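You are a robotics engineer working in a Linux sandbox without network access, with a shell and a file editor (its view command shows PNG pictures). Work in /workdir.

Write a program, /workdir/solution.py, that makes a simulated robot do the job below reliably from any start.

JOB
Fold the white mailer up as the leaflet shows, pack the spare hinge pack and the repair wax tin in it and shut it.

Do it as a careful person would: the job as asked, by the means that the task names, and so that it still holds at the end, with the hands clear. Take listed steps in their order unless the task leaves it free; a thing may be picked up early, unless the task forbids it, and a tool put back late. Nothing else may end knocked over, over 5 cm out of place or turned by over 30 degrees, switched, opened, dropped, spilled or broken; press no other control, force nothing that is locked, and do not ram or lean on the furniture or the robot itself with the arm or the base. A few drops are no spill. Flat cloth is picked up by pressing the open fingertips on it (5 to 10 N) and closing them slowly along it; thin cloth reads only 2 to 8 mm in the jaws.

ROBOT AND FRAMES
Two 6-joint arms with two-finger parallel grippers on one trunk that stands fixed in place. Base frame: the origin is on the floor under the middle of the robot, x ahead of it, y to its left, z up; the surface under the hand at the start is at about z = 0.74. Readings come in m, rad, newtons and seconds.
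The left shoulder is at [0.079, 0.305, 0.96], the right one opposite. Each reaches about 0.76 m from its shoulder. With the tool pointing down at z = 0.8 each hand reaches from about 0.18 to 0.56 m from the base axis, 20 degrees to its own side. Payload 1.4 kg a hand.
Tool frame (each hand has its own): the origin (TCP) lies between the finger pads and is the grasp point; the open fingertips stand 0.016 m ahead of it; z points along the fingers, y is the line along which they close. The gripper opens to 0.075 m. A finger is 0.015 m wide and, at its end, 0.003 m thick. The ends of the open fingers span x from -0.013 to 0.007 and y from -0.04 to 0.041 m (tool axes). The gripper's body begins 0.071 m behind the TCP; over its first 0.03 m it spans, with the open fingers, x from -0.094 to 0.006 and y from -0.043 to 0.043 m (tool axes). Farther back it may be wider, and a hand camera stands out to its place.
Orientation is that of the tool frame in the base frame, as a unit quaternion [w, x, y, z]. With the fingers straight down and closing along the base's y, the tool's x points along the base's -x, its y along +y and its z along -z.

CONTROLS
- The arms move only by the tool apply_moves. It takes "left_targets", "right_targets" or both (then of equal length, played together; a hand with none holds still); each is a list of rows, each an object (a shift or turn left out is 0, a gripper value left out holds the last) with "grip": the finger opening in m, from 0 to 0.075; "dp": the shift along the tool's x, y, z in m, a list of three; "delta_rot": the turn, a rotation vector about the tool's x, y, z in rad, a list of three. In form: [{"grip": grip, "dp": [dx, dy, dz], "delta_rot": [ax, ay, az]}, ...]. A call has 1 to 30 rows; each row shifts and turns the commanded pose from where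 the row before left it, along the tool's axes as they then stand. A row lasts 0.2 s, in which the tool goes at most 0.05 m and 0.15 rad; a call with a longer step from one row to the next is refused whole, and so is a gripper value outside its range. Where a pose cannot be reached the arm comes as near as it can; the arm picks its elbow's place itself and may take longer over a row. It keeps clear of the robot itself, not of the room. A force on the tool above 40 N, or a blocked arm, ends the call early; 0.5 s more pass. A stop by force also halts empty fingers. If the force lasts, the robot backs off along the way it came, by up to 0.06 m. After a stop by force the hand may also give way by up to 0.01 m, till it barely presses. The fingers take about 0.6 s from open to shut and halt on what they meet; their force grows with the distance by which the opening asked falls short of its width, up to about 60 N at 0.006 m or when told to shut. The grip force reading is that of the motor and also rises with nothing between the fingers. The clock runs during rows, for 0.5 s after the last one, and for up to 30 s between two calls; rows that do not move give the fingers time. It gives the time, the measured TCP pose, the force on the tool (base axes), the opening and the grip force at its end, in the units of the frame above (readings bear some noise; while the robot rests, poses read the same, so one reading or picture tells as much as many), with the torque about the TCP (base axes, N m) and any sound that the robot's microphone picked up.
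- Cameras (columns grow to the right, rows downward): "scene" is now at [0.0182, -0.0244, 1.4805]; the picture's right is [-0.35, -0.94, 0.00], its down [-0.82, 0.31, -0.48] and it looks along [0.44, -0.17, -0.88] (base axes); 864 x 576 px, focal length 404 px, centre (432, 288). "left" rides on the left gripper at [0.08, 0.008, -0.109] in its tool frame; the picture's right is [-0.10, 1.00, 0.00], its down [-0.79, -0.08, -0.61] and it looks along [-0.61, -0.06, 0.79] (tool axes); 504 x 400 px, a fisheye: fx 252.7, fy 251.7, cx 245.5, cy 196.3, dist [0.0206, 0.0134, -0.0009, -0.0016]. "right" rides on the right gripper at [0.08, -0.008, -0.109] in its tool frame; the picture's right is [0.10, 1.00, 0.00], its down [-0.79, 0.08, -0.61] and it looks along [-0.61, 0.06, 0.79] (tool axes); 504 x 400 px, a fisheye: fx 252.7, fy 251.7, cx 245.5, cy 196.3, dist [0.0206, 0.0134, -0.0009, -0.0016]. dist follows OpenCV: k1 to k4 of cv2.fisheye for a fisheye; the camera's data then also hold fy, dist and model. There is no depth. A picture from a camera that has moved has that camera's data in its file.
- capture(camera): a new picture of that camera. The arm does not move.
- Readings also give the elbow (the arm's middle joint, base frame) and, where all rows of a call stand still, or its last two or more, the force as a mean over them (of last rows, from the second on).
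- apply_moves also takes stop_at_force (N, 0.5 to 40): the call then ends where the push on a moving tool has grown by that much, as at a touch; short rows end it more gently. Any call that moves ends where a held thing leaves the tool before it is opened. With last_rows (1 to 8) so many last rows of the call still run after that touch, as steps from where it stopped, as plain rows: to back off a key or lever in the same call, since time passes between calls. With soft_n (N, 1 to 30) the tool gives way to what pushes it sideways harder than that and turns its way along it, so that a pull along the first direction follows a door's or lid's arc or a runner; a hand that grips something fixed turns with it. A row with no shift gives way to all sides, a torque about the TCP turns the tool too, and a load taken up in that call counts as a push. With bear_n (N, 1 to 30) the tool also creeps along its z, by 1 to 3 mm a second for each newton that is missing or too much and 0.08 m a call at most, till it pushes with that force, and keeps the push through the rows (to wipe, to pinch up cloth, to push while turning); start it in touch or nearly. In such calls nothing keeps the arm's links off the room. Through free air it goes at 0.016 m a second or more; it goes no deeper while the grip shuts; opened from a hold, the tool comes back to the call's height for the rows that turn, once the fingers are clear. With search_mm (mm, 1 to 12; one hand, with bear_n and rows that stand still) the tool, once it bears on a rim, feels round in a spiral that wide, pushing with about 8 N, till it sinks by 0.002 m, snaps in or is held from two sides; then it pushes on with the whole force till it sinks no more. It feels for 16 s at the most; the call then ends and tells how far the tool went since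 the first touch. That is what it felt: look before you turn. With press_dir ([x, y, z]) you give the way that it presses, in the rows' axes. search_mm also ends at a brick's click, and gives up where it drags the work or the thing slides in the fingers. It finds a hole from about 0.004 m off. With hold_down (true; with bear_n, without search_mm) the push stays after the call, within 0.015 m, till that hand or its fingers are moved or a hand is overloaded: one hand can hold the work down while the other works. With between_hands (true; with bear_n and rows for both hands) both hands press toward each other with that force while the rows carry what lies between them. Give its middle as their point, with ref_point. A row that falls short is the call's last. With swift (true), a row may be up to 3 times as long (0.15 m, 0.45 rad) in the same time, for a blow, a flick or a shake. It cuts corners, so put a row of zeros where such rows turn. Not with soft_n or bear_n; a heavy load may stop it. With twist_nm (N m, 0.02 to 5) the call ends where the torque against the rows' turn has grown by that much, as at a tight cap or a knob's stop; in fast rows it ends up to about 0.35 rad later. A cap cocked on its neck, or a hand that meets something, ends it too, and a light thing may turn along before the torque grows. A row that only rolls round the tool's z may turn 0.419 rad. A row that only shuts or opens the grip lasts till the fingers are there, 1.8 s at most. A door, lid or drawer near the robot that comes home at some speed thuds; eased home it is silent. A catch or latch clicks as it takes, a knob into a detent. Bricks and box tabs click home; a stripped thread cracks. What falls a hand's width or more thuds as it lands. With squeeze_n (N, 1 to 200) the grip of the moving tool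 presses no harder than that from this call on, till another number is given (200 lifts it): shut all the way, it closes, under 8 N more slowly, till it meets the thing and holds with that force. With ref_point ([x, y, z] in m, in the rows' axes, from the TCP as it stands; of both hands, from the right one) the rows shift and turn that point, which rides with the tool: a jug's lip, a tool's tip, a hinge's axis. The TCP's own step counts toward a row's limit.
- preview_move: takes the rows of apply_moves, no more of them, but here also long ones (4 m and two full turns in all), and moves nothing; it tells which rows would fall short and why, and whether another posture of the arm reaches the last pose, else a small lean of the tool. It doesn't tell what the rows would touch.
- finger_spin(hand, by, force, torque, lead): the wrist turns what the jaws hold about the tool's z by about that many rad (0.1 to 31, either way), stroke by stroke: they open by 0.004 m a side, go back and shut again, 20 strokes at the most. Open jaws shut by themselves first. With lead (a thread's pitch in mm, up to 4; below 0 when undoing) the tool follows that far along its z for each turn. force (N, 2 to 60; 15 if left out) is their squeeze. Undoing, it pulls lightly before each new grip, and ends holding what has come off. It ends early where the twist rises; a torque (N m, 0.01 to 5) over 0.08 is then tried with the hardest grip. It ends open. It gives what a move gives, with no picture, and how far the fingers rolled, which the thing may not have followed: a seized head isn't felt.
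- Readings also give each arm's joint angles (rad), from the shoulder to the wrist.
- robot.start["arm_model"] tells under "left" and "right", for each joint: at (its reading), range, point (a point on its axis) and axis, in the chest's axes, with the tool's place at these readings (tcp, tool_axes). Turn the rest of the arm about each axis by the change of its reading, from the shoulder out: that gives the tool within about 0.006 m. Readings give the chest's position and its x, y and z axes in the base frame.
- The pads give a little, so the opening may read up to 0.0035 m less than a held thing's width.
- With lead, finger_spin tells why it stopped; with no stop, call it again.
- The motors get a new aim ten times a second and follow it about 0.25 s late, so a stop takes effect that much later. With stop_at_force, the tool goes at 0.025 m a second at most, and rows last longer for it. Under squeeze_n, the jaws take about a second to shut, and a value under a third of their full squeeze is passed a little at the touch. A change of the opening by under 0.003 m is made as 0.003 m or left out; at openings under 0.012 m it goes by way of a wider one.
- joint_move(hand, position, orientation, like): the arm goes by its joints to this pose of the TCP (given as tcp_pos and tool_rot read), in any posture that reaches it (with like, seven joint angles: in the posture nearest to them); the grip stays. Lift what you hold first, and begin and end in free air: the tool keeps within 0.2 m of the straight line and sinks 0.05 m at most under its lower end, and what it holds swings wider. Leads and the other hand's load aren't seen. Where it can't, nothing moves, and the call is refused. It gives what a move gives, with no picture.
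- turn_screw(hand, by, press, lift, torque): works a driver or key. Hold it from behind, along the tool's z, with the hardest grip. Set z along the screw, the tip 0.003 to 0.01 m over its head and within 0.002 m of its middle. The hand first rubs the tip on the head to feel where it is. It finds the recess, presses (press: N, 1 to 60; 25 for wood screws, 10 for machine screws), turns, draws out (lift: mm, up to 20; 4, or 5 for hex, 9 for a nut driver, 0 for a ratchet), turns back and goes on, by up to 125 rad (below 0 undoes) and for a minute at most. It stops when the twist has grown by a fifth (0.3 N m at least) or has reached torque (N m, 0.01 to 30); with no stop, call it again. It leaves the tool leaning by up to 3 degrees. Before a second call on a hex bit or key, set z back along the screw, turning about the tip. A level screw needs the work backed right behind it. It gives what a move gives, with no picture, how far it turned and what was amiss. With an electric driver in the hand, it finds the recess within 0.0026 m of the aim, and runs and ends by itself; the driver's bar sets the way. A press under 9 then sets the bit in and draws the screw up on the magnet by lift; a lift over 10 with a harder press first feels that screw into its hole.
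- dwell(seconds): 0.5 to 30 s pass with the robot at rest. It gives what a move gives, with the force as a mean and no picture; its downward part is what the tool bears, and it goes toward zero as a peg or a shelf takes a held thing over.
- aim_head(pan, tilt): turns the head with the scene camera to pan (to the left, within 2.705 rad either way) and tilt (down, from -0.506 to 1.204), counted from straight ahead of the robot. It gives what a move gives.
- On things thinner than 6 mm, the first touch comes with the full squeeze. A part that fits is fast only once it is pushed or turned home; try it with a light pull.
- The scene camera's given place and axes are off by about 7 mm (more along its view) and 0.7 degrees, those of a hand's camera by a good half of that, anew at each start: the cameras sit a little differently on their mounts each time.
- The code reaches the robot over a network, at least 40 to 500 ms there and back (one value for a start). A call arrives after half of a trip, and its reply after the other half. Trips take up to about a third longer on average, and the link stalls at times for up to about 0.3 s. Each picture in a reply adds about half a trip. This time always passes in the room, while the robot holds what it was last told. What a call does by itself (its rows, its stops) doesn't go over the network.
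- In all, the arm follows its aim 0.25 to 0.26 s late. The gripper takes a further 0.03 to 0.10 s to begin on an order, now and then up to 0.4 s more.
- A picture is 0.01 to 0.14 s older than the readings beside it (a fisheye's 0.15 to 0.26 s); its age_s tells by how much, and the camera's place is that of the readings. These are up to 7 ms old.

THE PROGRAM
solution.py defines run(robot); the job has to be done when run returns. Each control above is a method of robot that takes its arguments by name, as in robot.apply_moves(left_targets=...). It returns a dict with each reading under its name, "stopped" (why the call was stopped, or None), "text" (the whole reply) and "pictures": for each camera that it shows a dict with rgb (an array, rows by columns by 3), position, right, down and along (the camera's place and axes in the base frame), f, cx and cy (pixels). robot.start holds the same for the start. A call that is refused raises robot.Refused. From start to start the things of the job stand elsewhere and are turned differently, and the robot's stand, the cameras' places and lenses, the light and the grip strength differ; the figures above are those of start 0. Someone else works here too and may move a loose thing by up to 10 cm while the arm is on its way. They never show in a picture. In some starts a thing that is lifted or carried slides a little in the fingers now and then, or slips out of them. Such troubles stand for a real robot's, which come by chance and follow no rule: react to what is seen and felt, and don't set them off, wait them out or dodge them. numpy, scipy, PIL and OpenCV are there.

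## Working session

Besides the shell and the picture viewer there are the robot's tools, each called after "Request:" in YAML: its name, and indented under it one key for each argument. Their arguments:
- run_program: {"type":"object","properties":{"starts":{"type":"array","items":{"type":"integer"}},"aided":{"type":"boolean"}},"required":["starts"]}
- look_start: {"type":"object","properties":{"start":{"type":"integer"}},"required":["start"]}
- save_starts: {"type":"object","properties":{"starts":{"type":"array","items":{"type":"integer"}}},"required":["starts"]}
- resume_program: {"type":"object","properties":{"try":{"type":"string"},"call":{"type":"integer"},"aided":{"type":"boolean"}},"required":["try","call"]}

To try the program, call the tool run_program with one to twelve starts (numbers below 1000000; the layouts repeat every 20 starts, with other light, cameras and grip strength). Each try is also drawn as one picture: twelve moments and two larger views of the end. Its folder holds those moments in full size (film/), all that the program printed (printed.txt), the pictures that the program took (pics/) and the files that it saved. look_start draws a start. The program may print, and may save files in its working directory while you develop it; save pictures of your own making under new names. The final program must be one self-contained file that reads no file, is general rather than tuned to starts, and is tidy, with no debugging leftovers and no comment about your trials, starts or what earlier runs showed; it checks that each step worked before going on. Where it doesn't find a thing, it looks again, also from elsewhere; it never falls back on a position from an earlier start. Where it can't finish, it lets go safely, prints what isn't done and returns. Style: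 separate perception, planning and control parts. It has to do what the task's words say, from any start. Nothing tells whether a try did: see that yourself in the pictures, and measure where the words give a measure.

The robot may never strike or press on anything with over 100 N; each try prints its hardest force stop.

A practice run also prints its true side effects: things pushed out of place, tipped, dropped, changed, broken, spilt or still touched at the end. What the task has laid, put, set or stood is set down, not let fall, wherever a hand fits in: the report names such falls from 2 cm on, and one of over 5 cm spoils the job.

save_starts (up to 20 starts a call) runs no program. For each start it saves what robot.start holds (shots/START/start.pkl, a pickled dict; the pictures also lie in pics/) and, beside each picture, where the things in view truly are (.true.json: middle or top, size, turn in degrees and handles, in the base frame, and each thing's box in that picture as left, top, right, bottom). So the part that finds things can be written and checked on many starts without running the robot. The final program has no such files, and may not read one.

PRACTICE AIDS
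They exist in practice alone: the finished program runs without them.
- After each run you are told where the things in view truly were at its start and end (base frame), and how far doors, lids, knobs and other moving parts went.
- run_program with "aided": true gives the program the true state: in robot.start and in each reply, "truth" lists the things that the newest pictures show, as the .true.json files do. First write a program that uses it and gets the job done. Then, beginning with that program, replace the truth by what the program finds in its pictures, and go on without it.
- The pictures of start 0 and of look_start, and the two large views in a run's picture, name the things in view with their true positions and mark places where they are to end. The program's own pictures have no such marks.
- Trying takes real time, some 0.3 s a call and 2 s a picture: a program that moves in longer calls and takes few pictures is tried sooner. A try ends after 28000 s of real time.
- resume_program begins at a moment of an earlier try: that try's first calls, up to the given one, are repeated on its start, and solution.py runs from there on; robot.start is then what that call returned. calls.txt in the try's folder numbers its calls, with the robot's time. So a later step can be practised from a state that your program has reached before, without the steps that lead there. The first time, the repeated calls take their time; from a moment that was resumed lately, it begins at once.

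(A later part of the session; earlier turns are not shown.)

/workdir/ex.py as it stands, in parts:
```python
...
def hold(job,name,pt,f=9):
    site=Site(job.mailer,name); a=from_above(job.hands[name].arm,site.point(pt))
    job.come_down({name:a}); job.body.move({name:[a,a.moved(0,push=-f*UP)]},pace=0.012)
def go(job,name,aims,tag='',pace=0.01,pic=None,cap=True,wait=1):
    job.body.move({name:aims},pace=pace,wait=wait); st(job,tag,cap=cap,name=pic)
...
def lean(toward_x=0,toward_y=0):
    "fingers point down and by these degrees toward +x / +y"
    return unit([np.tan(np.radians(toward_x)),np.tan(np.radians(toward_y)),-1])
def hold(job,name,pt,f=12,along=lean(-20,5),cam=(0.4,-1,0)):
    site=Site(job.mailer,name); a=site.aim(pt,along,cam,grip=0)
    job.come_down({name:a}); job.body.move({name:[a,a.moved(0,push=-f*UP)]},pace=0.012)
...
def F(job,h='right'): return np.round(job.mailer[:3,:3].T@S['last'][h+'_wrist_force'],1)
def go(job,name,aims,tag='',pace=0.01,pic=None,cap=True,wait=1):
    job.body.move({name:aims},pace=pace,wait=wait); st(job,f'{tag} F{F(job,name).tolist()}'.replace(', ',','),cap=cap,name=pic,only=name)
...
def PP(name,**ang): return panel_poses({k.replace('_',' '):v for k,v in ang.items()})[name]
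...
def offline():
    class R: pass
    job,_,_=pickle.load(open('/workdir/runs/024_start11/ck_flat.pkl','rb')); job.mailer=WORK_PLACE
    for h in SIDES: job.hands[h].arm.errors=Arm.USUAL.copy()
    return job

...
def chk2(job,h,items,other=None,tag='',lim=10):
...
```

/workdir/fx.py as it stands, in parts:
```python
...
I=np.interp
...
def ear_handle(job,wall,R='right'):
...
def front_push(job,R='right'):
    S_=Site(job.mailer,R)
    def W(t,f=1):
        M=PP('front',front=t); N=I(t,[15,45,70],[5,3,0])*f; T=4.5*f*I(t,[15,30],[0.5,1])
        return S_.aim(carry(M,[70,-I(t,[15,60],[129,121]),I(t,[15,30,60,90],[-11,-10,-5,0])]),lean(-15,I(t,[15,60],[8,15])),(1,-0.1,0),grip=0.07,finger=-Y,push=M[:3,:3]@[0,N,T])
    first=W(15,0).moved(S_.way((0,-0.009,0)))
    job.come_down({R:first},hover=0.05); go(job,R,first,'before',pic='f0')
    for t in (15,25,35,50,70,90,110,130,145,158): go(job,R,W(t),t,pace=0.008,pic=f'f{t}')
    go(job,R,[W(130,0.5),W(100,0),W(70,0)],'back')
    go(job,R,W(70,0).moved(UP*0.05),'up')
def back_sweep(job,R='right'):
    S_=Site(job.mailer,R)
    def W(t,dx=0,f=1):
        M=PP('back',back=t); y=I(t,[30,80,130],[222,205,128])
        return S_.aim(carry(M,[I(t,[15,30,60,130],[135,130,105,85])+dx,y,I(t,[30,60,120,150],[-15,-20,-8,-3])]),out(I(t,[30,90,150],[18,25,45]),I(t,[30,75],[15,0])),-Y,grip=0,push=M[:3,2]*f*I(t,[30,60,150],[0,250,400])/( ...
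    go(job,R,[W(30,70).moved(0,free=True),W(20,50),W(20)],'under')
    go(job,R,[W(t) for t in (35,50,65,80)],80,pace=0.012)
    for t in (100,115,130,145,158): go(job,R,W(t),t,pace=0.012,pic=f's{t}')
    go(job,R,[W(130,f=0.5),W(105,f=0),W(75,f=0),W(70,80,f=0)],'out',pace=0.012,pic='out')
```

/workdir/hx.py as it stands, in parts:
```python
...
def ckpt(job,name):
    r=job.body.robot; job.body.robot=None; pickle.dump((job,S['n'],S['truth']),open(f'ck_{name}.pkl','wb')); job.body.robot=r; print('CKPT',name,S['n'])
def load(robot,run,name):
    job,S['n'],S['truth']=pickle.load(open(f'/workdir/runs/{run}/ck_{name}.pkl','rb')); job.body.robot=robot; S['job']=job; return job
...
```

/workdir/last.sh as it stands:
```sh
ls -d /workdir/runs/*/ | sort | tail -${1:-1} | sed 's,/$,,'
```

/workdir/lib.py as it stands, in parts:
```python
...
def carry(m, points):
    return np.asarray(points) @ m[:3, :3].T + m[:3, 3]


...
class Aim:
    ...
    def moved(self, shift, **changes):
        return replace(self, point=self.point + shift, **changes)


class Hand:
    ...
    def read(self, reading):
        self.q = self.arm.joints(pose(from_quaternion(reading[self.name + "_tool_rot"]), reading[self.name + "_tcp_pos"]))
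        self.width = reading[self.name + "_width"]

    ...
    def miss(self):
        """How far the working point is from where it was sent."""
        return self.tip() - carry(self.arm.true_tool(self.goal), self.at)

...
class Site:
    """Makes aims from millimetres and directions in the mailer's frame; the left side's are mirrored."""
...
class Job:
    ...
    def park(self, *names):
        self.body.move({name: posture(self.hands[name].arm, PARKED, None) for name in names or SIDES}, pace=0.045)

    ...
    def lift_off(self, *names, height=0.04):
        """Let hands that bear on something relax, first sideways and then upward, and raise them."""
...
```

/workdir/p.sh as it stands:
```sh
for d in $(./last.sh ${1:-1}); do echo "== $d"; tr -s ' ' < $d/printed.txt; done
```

```bash
cd /workdir && python - <<'EOF'
s=open('fx.py').read()
a=s.index("    for t in (15,25,35,50,70,90,110"); b=s.index("    go(job,R,[W(130,0.5)")
s=s[:a]+"""    go(job,R,[W(t) for t in (15,25,35,50,70,90)],90,pace=0.008)
    drive(job,R,[(t,W(t),S_.way(PP('front',front=t)[:3,2])) for t in (102,114,126,138,150,160)],9)
"""+s[b:]
s=s.replace("carry(M,[70,","carry(M,[50,")
s+='''
def drive(job,R,steps,limit):
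    extra=0; h=job.hands[R]
    for t,aim,n in steps:
        for _ in range(4):
            go(job,R,aim.moved(0,push=aim.push+extra*n),f'{t} +{extra:.1f}',pace=0.008,pic=f'd{S["n"]}')
            behind=-h.miss()@n; spent=extra>=limit; extra=np.clip(extra+np.clip(behind*400,-3,3),-3,limit)
            if behind<0.004: break
            if spent: return
'''
open('fx.py','w').write(s)
EOF
cat > solution.py <<'EOF'
import sys; sys.path.insert(0,'/workdir')
from fx import *
@guard
def run(robot):
    job=load(robot,'038_start11','front1')
    job.lift_off('left',height=0.02); hold(job,'left',(65,25,3),25,along=lean(-25,0))
    front_push(job); ckpt(job,'front2')
EOF
```

```text
(no output)
```

Request:
resume_program:
  try: "038_start11"
  call: 114
  aided: true

```text
start 11: the program ran to its end; ended at 275 s after 27 calls; force stops 0; side effects: spares box is still touched; picture: runs/039_start11/film.png
truly, at the start (base frame, m): white mailer middle [0.395, 0.06, 0.741], turned -97.0 degrees; spare hinge pack middle [0.352, 0.373, 0.75], turned -128.0 degrees; white mailer inside top [0.399, 0.06, 0.743], turned -97.0 degrees; repair wax tin middle [0.491, -0.223, 0.749], turned -63.0 degrees; white mailer left front ear middle [0.315, 0.207, 0.741], turned to -0.0 degrees (shut 90.0, open 0.0); white mailer front wall middle [0.297, 0.073, 0.741], turned to 0.0 degrees (shut 90.0, open 0.0); white mailer left outer wall middle [0.413, 0.2, 0.741], turned to 0.0 degrees (shut 90.0, open 0.0); white mailer left wall top middle [0.418, 0.236, 0.741], turned to 0.0 degrees (shut 90.0, open 0.0); white mailer left inner wall middle [0.422, 0.271, 0.741], turned to 0.0 degrees (shut 90.0, open 0.0); white mailer left back ear middle [0.509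, 0.181, 0.741], turned to 0.0 degrees (shut 90.0, open 0.0); white mailer right front ear middle [0.28, -0.061, 0.741], turned to -0.0 degrees (shut 90.0, open 0.0); white mailer back wall middle [0.493, 0.048, 0.741], turned to -0.0 degrees (shut 90.0, open 0.0); white mailer right outer wall middle [0.376, -0.079, 0.741], turned to 0.0 degrees (shut 90.0, open 0.0); white mailer right inner wall middle [0.367, -0.15, 0.741], turned to 0.0 degrees (shut 90.0, open 0.0); white mailer right wall top middle [0.372, -0.115, 0.741], turned to 0.0 degrees (shut 90.0, open 0.0); white mailer right back ear middle [0.474, -0.086, 0.741], turned to 0.0 degrees (shut 90.0, open 0.0)
truly, at the end (base frame, m): white mailer middle [0.367, -0.01, 0.741], turned -84.0 degrees; spare hinge pack middle [0.416, 0.424, 0.75], turned -124.0 degrees; white mailer inside top [0.371, -0.009, 0.743], turned -84.0 degrees; white mailer left outer wall middle [0.352, 0.13, 0.742], turned to 0.0 degrees (shut 90.0, open 0.0); white mailer left back ear middle [0.45, 0.134, 0.742], turned to 0.1 degrees (shut 90.0, open 0.0); white mailer back wall middle [0.465, 0.0, 0.742], turned to 0.0 degrees (shut 90.0, open 0.0); white mailer left wall top middle [0.348, 0.166, 0.742], turned to -0.0 degrees (shut 90.0, open 0.0); white mailer front wall middle [0.27, -0.02, 0.751], turned to 17.2 degrees (shut 90.0, open 0.0); white mailer left front ear middle [0.257, 0.114, 0.751], turned to 0.0 degrees (shut 90.0, open 0.0); white mailer right front ear middle [0.287, -0.153, 0.757], turned to 12.1 degrees (shut 90.0, open 0.0); white mailer left inner wall middle [0.345, 0.201, 0.742], turned to 0.0 degrees (shut 90.0, open 0.0); white mailer right outer wall middle [0.381, -0.15, 0.742], turned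 to 0.1 degrees (shut 90.0, open 0.0); white mailer left lid wing middle [0.551, 0.131, 0.742], turned to 0.0 degrees (shut 90.0, open 0.0); white mailer lid middle [0.562, 0.01, 0.742], turned to -0.0 degrees (shut 90.0, open 0.0); white mailer right wall top middle [0.385, -0.186, 0.742], turned to -0.0 degrees (shut 90.0, open 0.0); white mailer right inner wall middle [0.389, -0.221, 0.742], turned to -0.0 degrees (shut 90.0, open 0.0)
truly, parts that move: white mailer left front ear turns from 90 (shut) to 0 (open) degrees: -0 at the start, -0 to -0 on the way, 0 at the end; white mailer front wall turns from 90 (shut) to 0 (open) degrees: 0 at the start, 0 to 39.7 on the way, 17.2 at the end; white mailer left outer wall turns from 90 (shut) to 0 (open) degrees: 0 at the start, 0 to 0 on the way, 0 at the end; white mailer left wall top turns from 90 (shut) to 0 (open) degrees: 0 at the start, 0 to 0 on the way, -0 at the end; white mailer left inner wall turns from 90 (shut) to 0 (open) degrees: 0 at the start, 0 to 0 on the way, 0 at the end; white mailer left back ear turns from 90 (shut) to 0 (open) degrees: 0 at the start, 0 to 0.1 on the way, 0.1 at the end; white mailer right front ear turns from 90 (shut) to 0 (open) degrees: -0 at the start, -1 to 67.9 on the way, 12.1 at the end; white mailer back wall turns from 90 (shut) to 0 (open) degrees: -0 at the start, -0 to -0 on the way, 0 at the end
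```

```bash
cd /workdir && sh p.sh; sed -n 1,3p runs/038_start11/calls.txt;  sed -n 112,118p runs/038_start11/calls.txt
```

```text
== /workdir/runs/039_start11
123 before F[-0.1,0.5,2.3] R[50,-139,6]m[0,0,0]w69.9 | F=15 rfe=12 @354,-6,741,-90
125 90 F[2.3,-3.7,0.5] R[42,-48,65]m[-8,20,9]w69.9 | F=17 rfe=12 @367,-10,741,-84
127 102 +0.0 F[3.3,-3.8,-0.5] R[42,-33,63]m[-8,23,8]w69.9 | F=17 rfe=12 @367,-10,741,-84
129 114 +-3.0 F[2.4,-3.4,0.1] R[43,-33,54]m[-7,13,2]w69.9 | F=17 rfe=12 @367,-10,741,-84
131 126 +-3.0 F[2.5,-3.5,0.9] R[46,-27,48]m[-4,9,1]w69.9 | F=17 rfe=12 @367,-10,741,-84
133 138 +-3.0 F[2.2,-3.6,1.4] R[49,-23,38]m[-1,4,-1]w69.9 | F=17 rfe=12 @367,-10,741,-84
135 150 +-3.0 F[2.6,-3.1,1.6] R[50,-18,28]m[0,2,-2]w69.9 | F=17 rfe=12 @367,-10,741,-84
137 160 +-3.0 F[2.6,-3.1,1.2] R[51,-15,20]m[1,1,-2]w69.9 | F=17 rfe=12 @367,-10,741,-84
139 back F[-3.0,2.7,-1.8] R[52,-89,49]m[2,1,-2]w69.9 | F=17 rfe=12 @367,-10,741,-84
141 up F[-1.2,-0.2,-2.9] R[50,-88,101]m[0,2,0]w69.9 | F=17 rfe=12 @367,-10,741,-84
CKPT front2 141
 
1 1.4 s aim_head
2 4.7 s apply_moves
3 5.0 s capture
112 234.8 s capture
113 236.8 s apply_moves
114 237.0 s capture
115 240.8 s apply_moves
116 242.6 s apply_moves
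117 243.7 s apply_moves
118 244.9 s apply_moves
```

```bash
cd /workdir && sed -i 's/carry(M,\[50,/carry(M,[45,/; s/lean(-15,I(t,\[15,60\],\[8,15\]))/lean(-18,15)/; s/\[15,45,70\],\[5,3,0\]/[15,45,70],[4,2.5,0]/' fx.py && sed -i 's/    go(job,R,\[W(t) for t in (15,25,35,50,70,90)\],90,pace=0.008)/    for ts in ((15,),(25,35),(50,70,90)): go(job,R,[W(t) for t in ts],ts[-1],pace=0.008)/' fx.py
cat > solution.py <<'EOF'
import sys; sys.path.insert(0,'/workdir')
from fx import *
@guard
def run(robot):
    job=load(robot,'038_start11','front1')
    job.lift_off('left',height=0.02); hold(job,'left',(28,33,3),29,along=lean(-35,0)); print(F(job,'left'))
    front_push(job); ckpt(job,'front2')
EOF
cat > tmp/t.py <<'EOF'
import sys; sys.path.insert(0,'/workdir')
from fx import *
job=offline(); R=Site(job.mailer,'right'); L=Site(job.mailer,'left')
H=L.aim((28,33,3),lean(-35,0),(0.4,-1,0))
it=[(t,R.aim(carry(PP('front',front=t),[45,-I(t,[15,60],[129,121]),I(t,[15,30,60,90],[-11,-10,-5,0])]),lean(-18,15),(1,-0.1,0),grip=0.07,finger=-Y),{'front':t}) for t in (15,30,60,90,120,150,165)]
chk2(job,'right',it,other=H)
EOF
python tmp/t.py
```

```text
   15 q3:0.62 p47 f32 g97 F1:f14 [1.0, 0.3, 2.4, -0.0, 1.6, -0.5]
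   30 q3:0.65 p49 f47 g94 F1:f14 [1.0, 0.3, 2.4, 0.0, 1.6, -0.5]
   60 q3:0.74 p70 f71 g84 F0:f14 [0.9, 0.3, 2.3, 0.2, 1.6, -0.6]
   90 q3:0.85 p101 f82 g74 F-1:f4 [0.8, 0.3, 2.2, 0.2, 1.5, -0.7]
   120 q3:0.92 p129 f75 g63 F0:f4 [0.8, 0.4, 2.1, 0.2, 1.5, -0.7]
   150 q3:0.97 p150 f56 g48 F0:f4 [0.7, 0.5, 2.1, 0.2, 1.5, -0.8]
   165 q3:0.98 p158 f43 g44 F0:f4 [0.7, 0.5, 2.1, 0.2, 1.5, -0.8]
```

Request:
resume_program:
  try: "038_start11"
  call: 114
  aided: true

```text
start 11: the program ran to its end; ended at 272 s after 26 calls; force stops 1, the hardest at 40 N; side effects: spares box is still touched; spares box front is still touched; picture: runs/040_start11/film.png
truly, at the start (base frame, m): white mailer middle [0.395, 0.06, 0.741], turned -97.0 degrees; spare hinge pack middle [0.352, 0.373, 0.75], turned -128.0 degrees; white mailer inside top [0.399, 0.06, 0.743], turned -97.0 degrees; repair wax tin middle [0.491, -0.223, 0.749], turned -63.0 degrees; white mailer left front ear middle [0.315, 0.207, 0.741], turned to -0.0 degrees (shut 90.0, open 0.0); white mailer front wall middle [0.297, 0.073, 0.741], turned to 0.0 degrees (shut 90.0, open 0.0); white mailer left outer wall middle [0.413, 0.2, 0.741], turned to 0.0 degrees (shut 90.0, open 0.0); white mailer left wall top middle [0.418, 0.236, 0.741], turned to 0.0 degrees (shut 90.0, open 0.0); white mailer left inner wall middle [0.422, 0.271, 0.741], turned to 0.0 degrees (shut 90.0, open 0.0); white mailer left back ear middle [0.509, 0.181, 0.741], turned to 0.0 degrees (shut 90.0, open 0.0); white mailer right front ear middle [0.28, -0.061, 0.741], turned to -0.0 degrees (shut 90.0, open 0.0); white mailer back wall middle [0.493, 0.048, 0.741], turned to -0.0 degrees (shut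 90.0, open 0.0); white mailer right outer wall middle [0.376, -0.079, 0.741], turned to 0.0 degrees (shut 90.0, open 0.0); white mailer right inner wall middle [0.367, -0.15, 0.741], turned to 0.0 degrees (shut 90.0, open 0.0); white mailer right wall top middle [0.372, -0.115, 0.741], turned to 0.0 degrees (shut 90.0, open 0.0); white mailer right back ear middle [0.474, -0.086, 0.741], turned to 0.0 degrees (shut 90.0, open 0.0)
truly, at the end (base frame, m): white mailer middle [0.356, -0.006, 0.741], turned -90.0 degrees; spare hinge pack middle [0.416, 0.424, 0.75], turned -124.0 degrees; white mailer inside top [0.36, -0.006, 0.743], turned -90.0 degrees; repair wax tin middle [0.403, -0.443, 0.749], turned -94.0 degrees; white mailer front wall middle [0.309, -0.006, 0.767], turned to 127.8 degrees (shut 90.0, open 0.0); white mailer back wall middle [0.455, -0.005, 0.742], turned to 0.0 degrees (shut 90.0, open 0.0); white mailer right front ear middle [0.31, -0.141, 0.766], turned to 0.6 degrees (shut 90.0, open 0.0); white mailer left outer wall middle [0.355, 0.135, 0.742], turned to 0.2 degrees (shut 90.0, open 0.0); white mailer right outer wall middle [0.357, -0.147, 0.741], turned to -0.0 degrees (shut 90.0, open 0.0); white mailer left back ear middle [0.452, 0.13, 0.742], turned to 0.8 degrees (shut 90.0, open 0.0); white mailer left front ear middle [0.307, 0.128, 0.766], turned to 0.0 degrees (shut 90.0, open 0.0); white mailer right wall top middle [0.357, -0.183, 0.742], turned to 1.1 degrees (shut 90.0, open 0.0); white mailer left wall top middle [0.354, 0.171, 0.742], turned to -0.0 degrees (shut 90.0, open 0.0); white mailer right back ear middle [0.455, -0.14, 0.742], turned to 0.2 degrees (shut 90.0, open 0.0); white mailer right inner wall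 middle [0.358, -0.218, 0.742], turned to -0.0 degrees (shut 90.0, open 0.0); white mailer lid middle [0.552, -0.004, 0.742], turned to -0.1 degrees (shut 90.0, open 0.0)
truly, parts that move: white mailer left front ear turns from 90 (shut) to 0 (open) degrees: -0 at the start, -0 to -0 on the way, 0 at the end; white mailer front wall turns from 90 (shut) to 0 (open) degrees: 0 at the start, 0 to 128.1 on the way, 127.8 at the end; white mailer left outer wall turns from 90 (shut) to 0 (open) degrees: 0 at the start, 0 to 0.7 on the way, 0.2 at the end; white mailer left wall top turns from 90 (shut) to 0 (open) degrees: 0 at the start, 0 to 0 on the way, -0 at the end; white mailer left inner wall turns from 90 (shut) to 0 (open) degrees: 0 at the start, 0 to 0 on the way, 0 at the end; white mailer left back ear turns from 90 (shut) to 0 (open) degrees: 0 at the start, 0 to 0.8 on the way, 0.8 at the end; white mailer right front ear turns from 90 (shut) to 0 (open) degrees: -0 at the start, -0 to 12.1 on the way, 0.6 at the end; white mailer back wall turns from 90 (shut) to 0 (open) degrees: -0 at the start, -0 to -0 on the way, 0 at the end
```

```bash
cd /workdir && sh p.sh
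```

```text
== /workdir/runs/040_start11
[-0.8 -2.6 32.1]
125 before F[-0.4,1.5,2.9] R[46,-140,6]m[1,-1,1]w69.9 | F=15 rfe=12 @354,-6,741,-90
127 15 F[3.8,-5.8,1.0] R[44,-125,9]m[-1,5,3]w70.3 | F=15 rfe=12 @354,-6,741,-90
129 35 F[0.3,-5.3,-4.4] R[44,-117,27]m[-1,4,0]w70.3 | F=32 rfe=12 @354,-6,741,-90
131 90 F[2.7,-6.8,0.8] R[44,-65,58]m[-1,3,2]w70.3 | F=90 rfe=12 @354,-6,741,-90
133 102 +0.0 F[2.6,-8.0,3.7] R[44,-57,57]m[-1,0,2]w70.3 | F=99 rfe=12 @354,-6,741,-90
135 114 +0.3 F[2.0,-9.8,5.2] R[44,-56,54]m[-1,-11,2]w70.6 | F=99 rfe=12 @354,-6,741,-90
137 114 +3.3 F[1.1,-11.0,4.3] R[44,-53,54]m[-1,-8,2]w70.6 | F=102 rfe=11 @354,-6,742,-90
139 114 +6.3 F[2.1,-10.3,3.5] R[43,-44,53]m[-2,2,1]w70.6 | F=114 rfe=10 ro=-3 rt=2 @355,-6,743,-90 tilt1
 ! 140 stops so far: 1, the hardest at 40 N
 ! 140 stopped in row 3 (left hand): the force on the tool passed its limit at 40 N (the readings are from after the stop); the commanded pose is now the measured one
TROUBLE 140 a move was cut short: stopped in row 3 (left hand): the force on the tool passed its limit at 40 N (the readings are from after the stop); the commanded pose is now the measured one ['run:7', 'front_push:35', 'drive:52', 'go:23', 'move:613']
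 
```

```bash
cd /workdir && sed -i 's/carry(M,\[45,/carry(M,[-25,/; s/lean(-18,15)/lean(-22,15)/' fx.py
cat > solution.py <<'EOF'
import sys; sys.path.insert(0,'/workdir')
from fx import *
@guard
def run(robot):
    job=load(robot,'038_start11','front1')
    job.lift_off('left',height=0.02); hold(job,'left',(92,16,3),25,along=lean(-35,0)); print(F(job,'left'))
    front_push(job); ckpt(job,'front2')
EOF
cat > tmp/t.py <<'EOF'
import sys; sys.path.insert(0,'/workdir')
from fx import *
job=offline(); R=Site(job.mailer,'right'); L=Site(job.mailer,'left')
H=L.aim((92,16,3),lean(-35,0),(0.4,-1,0))
it=[(t,R.aim(carry(PP('front',front=t),[-25,-I(t,[15,60],[129,121]),I(t,[15,30,60,90],[-11,-10,-5,0])]),lean(-22,15),(1,-0.1,0),grip=0.07,finger=-Y),{'front':t}) for t in (15,30,60,90,120,150,165)]
chk2(job,'right',it,other=H)
chk2(job,'left',[(t,H,{'front':t}) for t in (90,120,150,165)])
EOF
python tmp/t.py
```

```text
   15 q3:0.83 p47 f31 g84 F1:f14 [1.1, 0.5, 2.2, -0.0, 1.6, -0.4]
   30 q3:0.85 p48 f47 g82 F1:f14 [1.1, 0.4, 2.2, 0.1, 1.6, -0.5]
   60 q3:0.93 p70 f71 g75 F0:f14 [1.0, 0.4, 2.1, 0.2, 1.6, -0.5]
   90 q3:1.03 p101 f81 g70 F-1:f4 [0.9, 0.4, 2.0, 0.2, 1.5, -0.6]
   120 q3:1.11 p129 f75 g58 F0:f4 [0.9, 0.5, 1.9, 0.2, 1.5, -0.6]
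   150 q3:1.15 p150 f55 g45 F0:f4 [0.8, 0.6, 1.9, 0.2, 1.5, -0.7]
   165 q3:1.16 p157 f42 g40 F0:f4 [0.8, 0.6, 1.9, 0.2, 1.5, -0.7]

   90 q5:0.95 p119 f23 O-2:f4 lo6:f14 [0.3, 0.7, 2.0, 0.3, 1.0, 0.1]
   120 q5:0.95 p119 f23 O-2:f4 lo6:f14 [0.3, 0.7, 2.0, 0.3, 1.0, 0.1]
   150 q5:0.95 p119 f23 O-2:f4 lo6:f14 [0.3, 0.7, 2.0, 0.3, 1.0, 0.1]
   165 q5:0.95 p119 f23 O-2:f4 lo6:f14 [0.3, 0.7, 2.0, 0.3, 1.0, 0.1]
```

Request:
resume_program:
  try: "038_start11"
  call: 114
  aided: true

```text
start 11: the program ran to its end; ended at 286 s after 39 calls; force stops 0; side effects: spares box is still touched; picture: runs/041_start11/film.png
truly, at the start (base frame, m): white mailer middle [0.395, 0.06, 0.741], turned -97.0 degrees; spare hinge pack middle [0.352, 0.373, 0.75], turned -128.0 degrees; white mailer inside top [0.399, 0.06, 0.743], turned -97.0 degrees; repair wax tin middle [0.491, -0.223, 0.749], turned -63.0 degrees; white mailer left front ear middle [0.315, 0.207, 0.741], turned to -0.0 degrees (shut 90.0, open 0.0); white mailer front wall middle [0.297, 0.073, 0.741], turned to 0.0 degrees (shut 90.0, open 0.0); white mailer left outer wall middle [0.413, 0.2, 0.741], turned to 0.0 degrees (shut 90.0, open 0.0); white mailer left wall top middle [0.418, 0.236, 0.741], turned to 0.0 degrees (shut 90.0, open 0.0); white mailer left inner wall middle [0.422, 0.271, 0.741], turned to 0.0 degrees (shut 90.0, open 0.0); white mailer left back ear middle [0.509, 0.181, 0.741], turned to 0.0 degrees (shut 90.0, open 0.0); white mailer right front ear middle [0.28, -0.061, 0.741], turned to -0.0 degrees (shut 90.0, open 0.0); white mailer back wall middle [0.493, 0.048, 0.741], turned to -0.0 degrees (shut 90.0, open 0.0); white mailer right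 outer wall middle [0.376, -0.079, 0.741], turned to 0.0 degrees (shut 90.0, open 0.0); white mailer right inner wall middle [0.367, -0.15, 0.741], turned to 0.0 degrees (shut 90.0, open 0.0); white mailer right wall top middle [0.372, -0.115, 0.741], turned to 0.0 degrees (shut 90.0, open 0.0); white mailer right back ear middle [0.474, -0.086, 0.741], turned to 0.0 degrees (shut 90.0, open 0.0)
truly, at the end (base frame, m): white mailer middle [0.355, -0.006, 0.741], turned -90.0 degrees; spare hinge pack middle [0.416, 0.424, 0.75], turned -124.0 degrees; white mailer inside top [0.359, -0.006, 0.743], turned -90.0 degrees; repair wax tin middle [0.403, -0.443, 0.749], turned -94.0 degrees; white mailer left outer wall middle [0.354, 0.135, 0.742], turned to 0.1 degrees (shut 90.0, open 0.0); white mailer left wall top middle [0.354, 0.171, 0.742], turned to 0.1 degrees (shut 90.0, open 0.0); white mailer front wall middle [0.289, -0.006, 0.774], turned to 90.2 degrees (shut 90.0, open 0.0); white mailer left back ear middle [0.452, 0.129, 0.742], turned to 1.1 degrees (shut 90.0, open 0.0); white mailer left front ear middle [0.271, 0.123, 0.773], turned to -34.6 degrees (shut 90.0, open 0.0); white mailer left inner wall middle [0.354, 0.206, 0.742], turned to 0.0 degrees (shut 90.0, open 0.0); white mailer back wall middle [0.454, -0.006, 0.742], turned to 0.0 degrees (shut 90.0, open 0.0); white mailer right front ear middle [0.272, -0.136, 0.773], turned to -34.6 degrees (shut 90.0, open 0.0); white mailer left lid wing middle [0.552, 0.116, 0.742], turned to 0.9 degrees (shut 90.0, open 0.0); white mailer right outer wall middle [0.355, -0.147, 0.741], turned to -0.0 degrees (shut 90.0, open 0.0); white mailer lid middle [0.551, -0.005, 0.742], turned to -0.0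 degrees (shut 90.0, open 0.0); white mailer right wall top middle [0.356, -0.183, 0.742], turned to 0.9 degrees (shut 90.0, open 0.0)
truly, parts that move: white mailer left front ear turns from 90 (shut) to 0 (open) degrees: -0 at the start, -71.6 to -0 on the way, -34.6 at the end; white mailer front wall turns from 90 (shut) to 0 (open) degrees: 0 at the start, 0 to 159.5 on the way, 90.2 at the end; white mailer left outer wall turns from 90 (shut) to 0 (open) degrees: 0 at the start, 0 to 0.8 on the way, 0.1 at the end; white mailer left wall top turns from 90 (shut) to 0 (open) degrees: 0 at the start, 0 to 0.1 on the way, 0.1 at the end; white mailer left inner wall turns from 90 (shut) to 0 (open) degrees: 0 at the start, 0 to 0 on the way, 0 at the end; white mailer left back ear turns from 90 (shut) to 0 (open) degrees: 0 at the start, 0 to 1.1 on the way, 1.1 at the end; white mailer right front ear turns from 90 (shut) to 0 (open) degrees: -0 at the start, -71.6 to 12.1 on the way, -34.6 at the end; white mailer back wall turns from 90 (shut) to 0 (open) degrees: -0 at the start, -0 to -0 on the way, 0 at the end
```

```bash
cd /workdir && sh p.sh
```

```text
== /workdir/runs/041_start11
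[-2.9 -1. 29.1]
127 before F[-1.4,-0.0,2.8] R[-25,-139,6]m[0,0,0]w69.9 | F=15 rfe=12 @354,-6,741,-90
129 15 F[3.7,-6.6,1.9] R[-27,-125,9]m[-2,5,3]w70.3 | F=16 rfe=12 @354,-6,741,-90
131 35 F[0.1,-5.4,-3.2] R[-27,-117,28]m[-2,4,1]w70.3 | F=34 rfe=12 @354,-6,741,-90
133 90 F[3.3,-7.0,0.1] R[-27,-63,57]m[-2,5,1]w70.3 | F=93 rfe=12 @355,-6,741,-90
135 102 +0.0 F[3.5,-8.5,2.2] R[-27,-55,57]m[-2,2,2]w70.3 | F=102 rfe=12 @355,-6,742,-90
137 114 +-0.7 F[2.7,-7.8,3.9] R[-27,-47,55]m[-2,-1,3]w70.3 | F=112 rfe=12 ro=-3 rt=2 @355,-6,743,-90 tilt1
139 126 +0.2 F[2.7,-7.1,2.4] R[-26,-32,46]m[-1,3,-1]w70.1 | F=130 @355,-6,741,-90
141 138 +-0.9 F[4.0,-7.8,6.6] R[-26,-28,42]m[-1,-1,2]w70.1 | F=136 lfe=-4 rfe=-3 @355,-6,741,-90
143 150 +0.2 F[5.5,-8.1,11.1] R[-26,-24,36]m[-1,-4,6]w70.1 | F=144 lfe=-20 rfe=-22 @355,-6,741,-90
145 150 +3.1 F[2.7,-6.3,11.2] R[-26,-22,34]m[-1,-2,4]w70.1 | F=147 lfe=-28 rfe=-30 @355,-6,741,-90
147 150 +4.8 F[2.9,-7.4,11.4] R[-25,-22,33]m[0,-2,2]w70.1 | F=148 lfe=-33 rfe=-35 @355,-6,741,-90
149 160 +6.0 F[2.8,-5.8,13.0] R[-25,-18,24]m[0,-2,2]w70.1 | F=160 lfe=-72 rfe=-72 @355,-6,741,-90
151 back F[-2.6,3.5,-2.4] R[-24,-89,49]m[1,0,-2]w69.9 | F=90 lfe=-35 rfe=-35 @355,-6,741,-90
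153 up F[-0.6,0.2,-2.8] R[-25,-89,101]m[0,1,0]w69.9 | F=90 lfe=-35 rfe=-35 @355,-6,741,-90
CKPT front2 153
 
```

```bash
cd /workdir
python - <<'EOF'
s=open('fx.py').read()
s=s.replace("for t in (102,114,126,138,150,160)],9)","for t in (102,114,126,138,146,152)],9)")
a=s.index("    go(job,R,[W(t) for t in (35,50,65,80)]"); b=s.index("    go(job,R,[W(130,f=0.5)")
s=s[:a]+"""    go(job,R,[W(t) for t in (35,50,65,80)],80,pace=0.012)
    drive(job,R,[(t,W(t),S_.way(PP('back',back=t)[:3,2])) for t in (95,110,122,134,144,152)],9)
"""+s[b:]
s=s.replace("I(t,[30,60,150],[0,250,400])","I(t,[30,60,150],[0,200,280])")
open('fx.py','w').write(s)
EOF
cat > solution.py <<'EOF'
import sys; sys.path.insert(0,'/workdir')
from fx import *
@guard
def run(robot):
    job=load(robot,'038_start11','front1')
    job.lift_off('left',height=0.02); hold(job,'left',(92,16,3),25,along=lean(-35,0))
    front_push(job); ckpt(job,'front2')
    job.lift_off('left',height=0.02); hold(job,'left',(35,5,3),18,along=lean(-25,15))
    ear_handle(job,'back')
    job.lift_off('left',height=0.08); hold(job,'left',(195,20,3),25,along=lean(-25,0),cam=-Y); ckpt(job,'back1')
    back_sweep(job); job.lift_off('left'); job.park(); st(job,'end',name='end'); ckpt(job,'walls')
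EOF
```

```text
(no output)
```

Request:
resume_program:
  try: "038_start11"
  call: 114
  aided: true

```text
start 11: the program ran to its end; ended at 287 s after 38 calls; force stops 0; side effects: none; picture: runs/042_start11/film.png
truly, at the start (base frame, m): white mailer middle [0.395, 0.06, 0.741], turned -97.0 degrees; spare hinge pack middle [0.352, 0.373, 0.75], turned -128.0 degrees; white mailer inside top [0.399, 0.06, 0.743], turned -97.0 degrees; repair wax tin middle [0.491, -0.223, 0.749], turned -63.0 degrees; white mailer left front ear middle [0.315, 0.207, 0.741], turned to -0.0 degrees (shut 90.0, open 0.0); white mailer front wall middle [0.297, 0.073, 0.741], turned to 0.0 degrees (shut 90.0, open 0.0); white mailer left outer wall middle [0.413, 0.2, 0.741], turned to 0.0 degrees (shut 90.0, open 0.0); white mailer left wall top middle [0.418, 0.236, 0.741], turned to 0.0 degrees (shut 90.0, open 0.0); white mailer left inner wall middle [0.422, 0.271, 0.741], turned to 0.0 degrees (shut 90.0, open 0.0); white mailer left back ear middle [0.509, 0.181, 0.741], turned to 0.0 degrees (shut 90.0, open 0.0); white mailer right front ear middle [0.28, -0.061, 0.741], turned to -0.0 degrees (shut 90.0, open 0.0); white mailer back wall middle [0.493, 0.048, 0.741], turned to -0.0 degrees (shut 90.0, open 0.0); white mailer right outer wall middle [0.376, -0.079, 0.741], turned to 0.0 degrees (shut 90.0, open 0.0); white mailer right inner wall middle [0.367, -0.15, 0.741], turned to 0.0 degrees (shut 90.0, open 0.0); white mailer right wall top middle [0.372, -0.115, 0.741], turned to 0.0 degrees (shut 90.0, open 0.0); white mailer right back ear middle [0.474, -0.086, 0.741], turned to 0.0 degrees (shut 90.0, open 0.0)
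truly, at the end (base frame, m): white mailer middle [0.355, -0.006, 0.741], turned -90.0 degrees; spare hinge pack middle [0.416, 0.424, 0.75], turned -124.0 degrees; white mailer inside top [0.359, -0.006, 0.743], turned -90.0 degrees; repair wax tin middle [0.403, -0.443, 0.749], turned -94.0 degrees; white mailer front wall middle [0.288, -0.007, 0.774], turned to 88.1 degrees (shut 90.0, open 0.0); white mailer left outer wall middle [0.355, 0.135, 0.742], turned to 0.1 degrees (shut 90.0, open 0.0); white mailer back wall middle [0.454, -0.006, 0.742], turned to 0.0 degrees (shut 90.0, open 0.0); white mailer left front ear middle [0.274, 0.125, 0.772], turned to -25.4 degrees (shut 90.0, open 0.0); white mailer left wall top middle [0.354, 0.17, 0.742], turned to 0.1 degrees (shut 90.0, open 0.0); white mailer left back ear middle [0.452, 0.129, 0.742], turned to 1.1 degrees (shut 90.0, open 0.0); white mailer right front ear middle [0.277, -0.14, 0.772], turned to -20.7 degrees (shut 90.0, open 0.0); white mailer left inner wall middle [0.354, 0.206, 0.742], turned to 0.0 degrees (shut 90.0, open 0.0); white mailer right outer wall middle [0.356, -0.147, 0.741], turned to -0.0 degrees (shut 90.0, open 0.0); white mailer lid middle [0.552, -0.006, 0.742], turned to -0.0 degrees (shut 90.0, open 0.0); white mailer right back ear middle [0.453, -0.141, 0.742], turned to 0.0 degrees (shut 90.0, open 0.0); white mailer left lid wing middle [0.552, 0.116, 0.742], turned to 0.9 degrees (shut 90.0, open 0.0)
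truly, parts that move: white mailer left front ear turns from 90 (shut) to 0 (open) degrees: -0 at the start, -49.4 to -0 on the way, -25.4 at the end; white mailer front wall turns from 90 (shut) to 0 (open) degrees: 0 at the start, 0 to 152.8 on the way, 88.1 at the end; white mailer left outer wall turns from 90 (shut) to 0 (open) degrees: 0 at the start, 0 to 0.9 on the way, 0.1 at the end; white mailer left wall top turns from 90 (shut) to 0 (open) degrees: 0 at the start, 0 to 0.1 on the way, 0.1 at the end; white mailer left inner wall turns from 90 (shut) to 0 (open) degrees: 0 at the start, 0 to 0 on the way, 0 at the end; white mailer left back ear turns from 90 (shut) to 0 (open) degrees: 0 at the start, 0 to 1.1 on the way, 1.1 at the end; white mailer right front ear turns from 90 (shut) to 0 (open) degrees: -0 at the start, -49.9 to 12.1 on the way, -20.7 at the end; white mailer back wall turns from 90 (shut) to 0 (open) degrees: -0 at the start, -0 to -0 on the way, 0 at the end
```

```bash
cd /workdir && sh p.sh | tail -n +8
```

```text
135 126 +-0.1 F[3.1,-5.9,3.5] R[-25,-33,47]m[0,2,0]w70.1 | F=129 @355,-6,741,-90
137 138 +-0.8 F[4.9,-7.9,6.8] R[-25,-28,41]m[0,-1,2]w70.1 | F=137 lfe=-4 rfe=-4 @355,-6,741,-90
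139 146 +0.1 F[4.2,-7.3,8.5] R[-25,-25,38]m[0,-3,4]w70.1 | F=142 lfe=-14 rfe=-16 @355,-6,741,-90
141 146 +2.4 F[3.0,-7.5,9.0] R[-24,-24,36]m[1,-2,2]w70.1 | F=144 lfe=-21 rfe=-24 @355,-6,741,-90
143 152 +3.5 F[4.1,-8.9,13.2] R[-24,-22,33]m[1,-3,4]w70.1 | F=148 lfe=-31 rfe=-33 @355,-6,741,-90
145 152 +5.5 F[3.6,-7.5,11.8] R[-24,-20,29]m[1,-1,1]w70.1 | F=153 lfe=-49 rfe=-50 @355,-6,741,-90
147 back F[-3.8,3.1,-1.8] R[-25,-91,49]m[0,-1,-2]w69.9 | F=88 lfe=-25 rfe=-21 @355,-6,741,-90
149 up F[-0.1,0.8,-2.4] R[-25,-90,100]m[0,-1,-1]w69.9 | F=88 lfe=-25 rfe=-21 @355,-6,741,-90
CKPT front2 149
 ! 152 left hand out of reach, approached as far as the arm can: row 1 (row 1: the arm would meet the other arm; short by 0.026 m and 0.052 rad)
TROUBLE 152 a move was cut short: out of reach ['run:8', 'hold:17', 'come_down:794', 'move:613']
 
```

```bash
cd /workdir && cat > solution.py <<'EOF'
import sys; sys.path.insert(0,'/workdir')
from fx import *
@guard
def run(robot):
    job=load(robot,'042_start11','front2'); job.park('right')
    job.lift_off('left',height=0.02); hold(job,'left',(35,5,3),18,along=lean(-25,15))
    ear_handle(job,'back')
    job.lift_off('left',height=0.08); hold(job,'left',(195,20,3),25,along=lean(-25,0),cam=-Y); ckpt(job,'back1')
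    back_sweep(job); job.lift_off('left'); job.park(); st(job,'end',name='end'); ckpt(job,'walls')
EOF
```

```text
(no output)
```

Request:
resume_program:
  try: "042_start11"
  call: 149
  aided: true

```text
start 11: the program ran to its end; ended at 401 s after 62 calls; force stops 0; side effects: none; picture: runs/043_start11/film.png
truly, at the start (base frame, m): white mailer middle [0.395, 0.06, 0.741], turned -97.0 degrees; spare hinge pack middle [0.352, 0.373, 0.75], turned -128.0 degrees; white mailer inside top [0.399, 0.06, 0.743], turned -97.0 degrees; repair wax tin middle [0.491, -0.223, 0.749], turned -63.0 degrees; white mailer left front ear middle [0.315, 0.207, 0.741], turned to -0.0 degrees (shut 90.0, open 0.0); white mailer front wall middle [0.297, 0.073, 0.741], turned to 0.0 degrees (shut 90.0, open 0.0); white mailer left outer wall middle [0.413, 0.2, 0.741], turned to 0.0 degrees (shut 90.0, open 0.0); white mailer left wall top middle [0.418, 0.236, 0.741], turned to 0.0 degrees (shut 90.0, open 0.0); white mailer left inner wall middle [0.422, 0.271, 0.741], turned to 0.0 degrees (shut 90.0, open 0.0); white mailer left back ear middle [0.509, 0.181, 0.741], turned to 0.0 degrees (shut 90.0, open 0.0); white mailer right front ear middle [0.28, -0.061, 0.741], turned to -0.0 degrees (shut 90.0, open 0.0); white mailer back wall middle [0.493, 0.048, 0.741], turned to -0.0 degrees (shut 90.0, open 0.0); white mailer right outer wall middle [0.376, -0.079, 0.741], turned to 0.0 degrees (shut 90.0, open 0.0); white mailer right inner wall middle [0.367, -0.15, 0.741], turned to 0.0 degrees (shut 90.0, open 0.0); white mailer right wall top middle [0.372, -0.115, 0.741], turned to 0.0 degrees (shut 90.0, open 0.0); white mailer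 right back ear middle [0.474, -0.086, 0.741], turned to 0.0 degrees (shut 90.0, open 0.0)
truly, at the end (base frame, m): white mailer middle [0.353, -0.008, 0.741], turned -91.0 degrees; spare hinge pack middle [0.416, 0.424, 0.75], turned -124.0 degrees; white mailer inside top [0.357, -0.008, 0.743], turned -91.0 degrees; repair wax tin middle [0.403, -0.443, 0.749], turned -94.0 degrees; white mailer right inner wall middle [0.349, -0.22, 0.743], turned to 0.9 degrees (shut 90.0, open 0.0); white mailer left inner wall middle [0.357, 0.204, 0.742], turned to 0.3 degrees (shut 90.0, open 0.0); white mailer right wall top middle [0.35, -0.185, 0.742], turned to 1.2 degrees (shut 90.0, open 0.0); white mailer right front ear middle [0.272, -0.14, 0.772], turned to -20.7 degrees (shut 90.0, open 0.0); white mailer left front ear middle [0.275, 0.125, 0.772], turned to -25.3 degrees (shut 90.0, open 0.0); white mailer left wall top middle [0.356, 0.169, 0.742], turned to -0.4 degrees (shut 90.0, open 0.0); white mailer right lid wing middle [0.428, -0.131, 0.872], turned to 1.3 degrees (shut 90.0, open 0.0); white mailer right outer wall middle [0.35, -0.149, 0.742], turned to 0.0 degrees (shut 90.0, open 0.0); white mailer right back ear middle [0.422, -0.144, 0.772], turned to -3.3 degrees (shut 90.0, open 0.0); white mailer left outer wall middle [0.356, 0.133, 0.742], turned to 0.0 degrees (shut 90.0, open 0.0)
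truly, parts that move: white mailer left front ear turns from 90 (shut) to 0 (open) degrees: -0 at the start, -49.4 to -0 on the way, -25.3 at the end; white mailer front wall turns from 90 (shut) to 0 (open) degrees: 0 at the start, 0 to 152.8 on the way, 88.1 at the end; white mailer left outer wall turns from 90 (shut) to 0 (open) degrees: 0 at the start, -0.1 to 4.3 on the way, 0 at the end; white mailer left wall top turns from 90 (shut) to 0 (open) degrees: 0 at the start, -0.4 to 2.9 on the way, -0.4 at the end; white mailer left inner wall turns from 90 (shut) to 0 (open) degrees: 0 at the start, -0.3 to 3 on the way, 0.3 at the end; white mailer left back ear turns from 90 (shut) to 0 (open) degrees: 0 at the start, -24.1 to 1.1 on the way, -9.2 at the end; white mailer right front ear turns from 90 (shut) to 0 (open) degrees: -0 at the start, -49.9 to 12.1 on the way, -20.7 at the end; white mailer back wall turns from 90 (shut) to 0 (open) degrees: -0 at the start, -0 to 147.3 on the way, 147.3 at the end
```

```bash
cd /workdir && sh p.sh | sed 's/F=88 lfe=-25 rfe=-21//'
```

```text
== /workdir/runs/043_start11
159 touch F[0.6,-0.3,6.8] R[173,90,-1]m[0,-2,-1]w69.9 | 
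160 in F[6.9,-5.3,2.4] R[166,91,0]m[-2,-1,0]w70.3 | 
161 in F[7.2,-4.6,2.6] R[166,91,0]m[-2,-1,0]w70.6 | 
163 pried F[2.6,-5.5,0.7] R[125,89,56]m[-3,-3,-4]w69.9 | ? rbe=26 @355,-7,741,-90
165 off F[-2.3,6.2,-0.2] R[186,90,51]m[1,-2,-4]w69.9 |  rbe=26 @355,-7,741,-90
167 around F[0.9,8.2,-2.4] R[125,105,19]m[2,-2,-4]w12.2 |  rbe=42 @355,-7,741,-90
169 pinch F[-0.2,6.4,0.0] R[123,105,21]m[0,-2,-2]w2.1 | ? rbe=50 @355,-7,741,-90
172 66 F[-1.3,3.3,0.0] R[125,61,45]m[2,-2,-3]w2.1 | F=88 B=64 lfe=-25 rfe=-21 rbe=50 @353,-8,741,-91
175 open F[-2.2,-4.2,1.8] R[165,78,62]m[1,-1,0]w39.7 | F=88 B=27 lfe=-25 rfe=-21 rbe=26 @353,-8,741,-91
177 flat F[0.8,-6.0,3.5] R[148,75,8]m[0,-3,-1] | F=88 B=22 lfe=-25 rfe=-21 @353,-8,741,-91
179 up F[0.5,0.3,-2.3] R[148,74,75]m[1,-1,-1] | F=88 B=22 lfe=-25 rfe=-21 rbe=10 @353,-8,741,-91
CKPT back1 184
186 under F[1.9,5.3,-4.2] R[133,216,37]m[0,-2,-2] | F=88? B=23 lfe=-25 rfe=-21? rbe=10 @353,-8,742,-91
188 80 F[1.7,8.3,-2.3] R[104,110,133]m[5,2,-2] | F=88? B=64 L=3 lfe=-25 lbe=-3 lo=4 lt=3 li=3 rfe=-21? rbe=10 rw=10 @353,-6,767,-91 tilt10
190 95 +0.0 F[1.7,7.0,-0.5] R[97,69,114]m[2,-2,-3] | F=88? B=91 L=4 lfe=-25 rfe=-21? rbe=10 @353,-8,742,-91
192 110 +-0.9 F[1.8,6.6,0.4] R[92,45,94]m[1,0,2] | F=88? B=107 L=4 lfe=-25 rfe=-21? rbe=10 @353,-8,742,-91
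194 122 +-0.8 F[0.5,1.7,3.6] R[87,28,70]m[0,-7,1] | F=88? B=124 L=4 lfe=-25 rfe=-21 rbe=3 @353,-8,742,-91
196 134 +-2.8 F[1.2,1.9,3.7] R[85,28,54]m[0,-1,3] | F=88? B=132 L=3 lfe=-25 rfe=-21 @353,-8,742,-91
198 144 +-2.1 F[1.6,6.4,2.3] R[85,24,50]m[0,4,7] | F=88? B=137 L=2 lfe=-25 lbe=-2 rfe=-21 rbe=-2 @353,-8,742,-91
200 144 +0.9 F[0.7,6.2,3.0] R[85,21,47]m[0,1,5] | F=88? B=139 L=2 lfe=-25 lbe=-6 rfe=-21 rbe=-6 @353,-8,741,-91
202 144 +2.8 F[-0.0,5.8,3.4] R[85,19,45]m[0,-1,3] | F=88? B=141 L=2 lfe=-25? lbe=-10 rfe=-21 rbe=-10 @353,-8,741,-91
204 152 +3.5 F[2.0,7.0,8.0] R[85,16,41]m[0,2,7] | F=88? B=144 L=2 lfe=-25? lbe=-17 rfe=-21 rbe=-18 @353,-8,741,-91
206 152 +6.3 F[1.4,7.4,8.8] R[86,12,38]m[1,-2,3] | F=88? B=147 L=2 lfe=-25? lbe=-24 rfe=-21 rbe=-26 @353,-8,741,-91
208 out F[-3.4,-6.7,1.2] R[183,133,129]m[1,0,0] | F=88? B=147 lfe=-25 lbe=-9 rfe=-21 rbe=-3 @353,-8,742,-91
211 end | F=88? B=147? lfe=-25 lbe=-9? rfe=-21 rbe=-3 @353,-8,741,-91
CKPT walls 211
 
```

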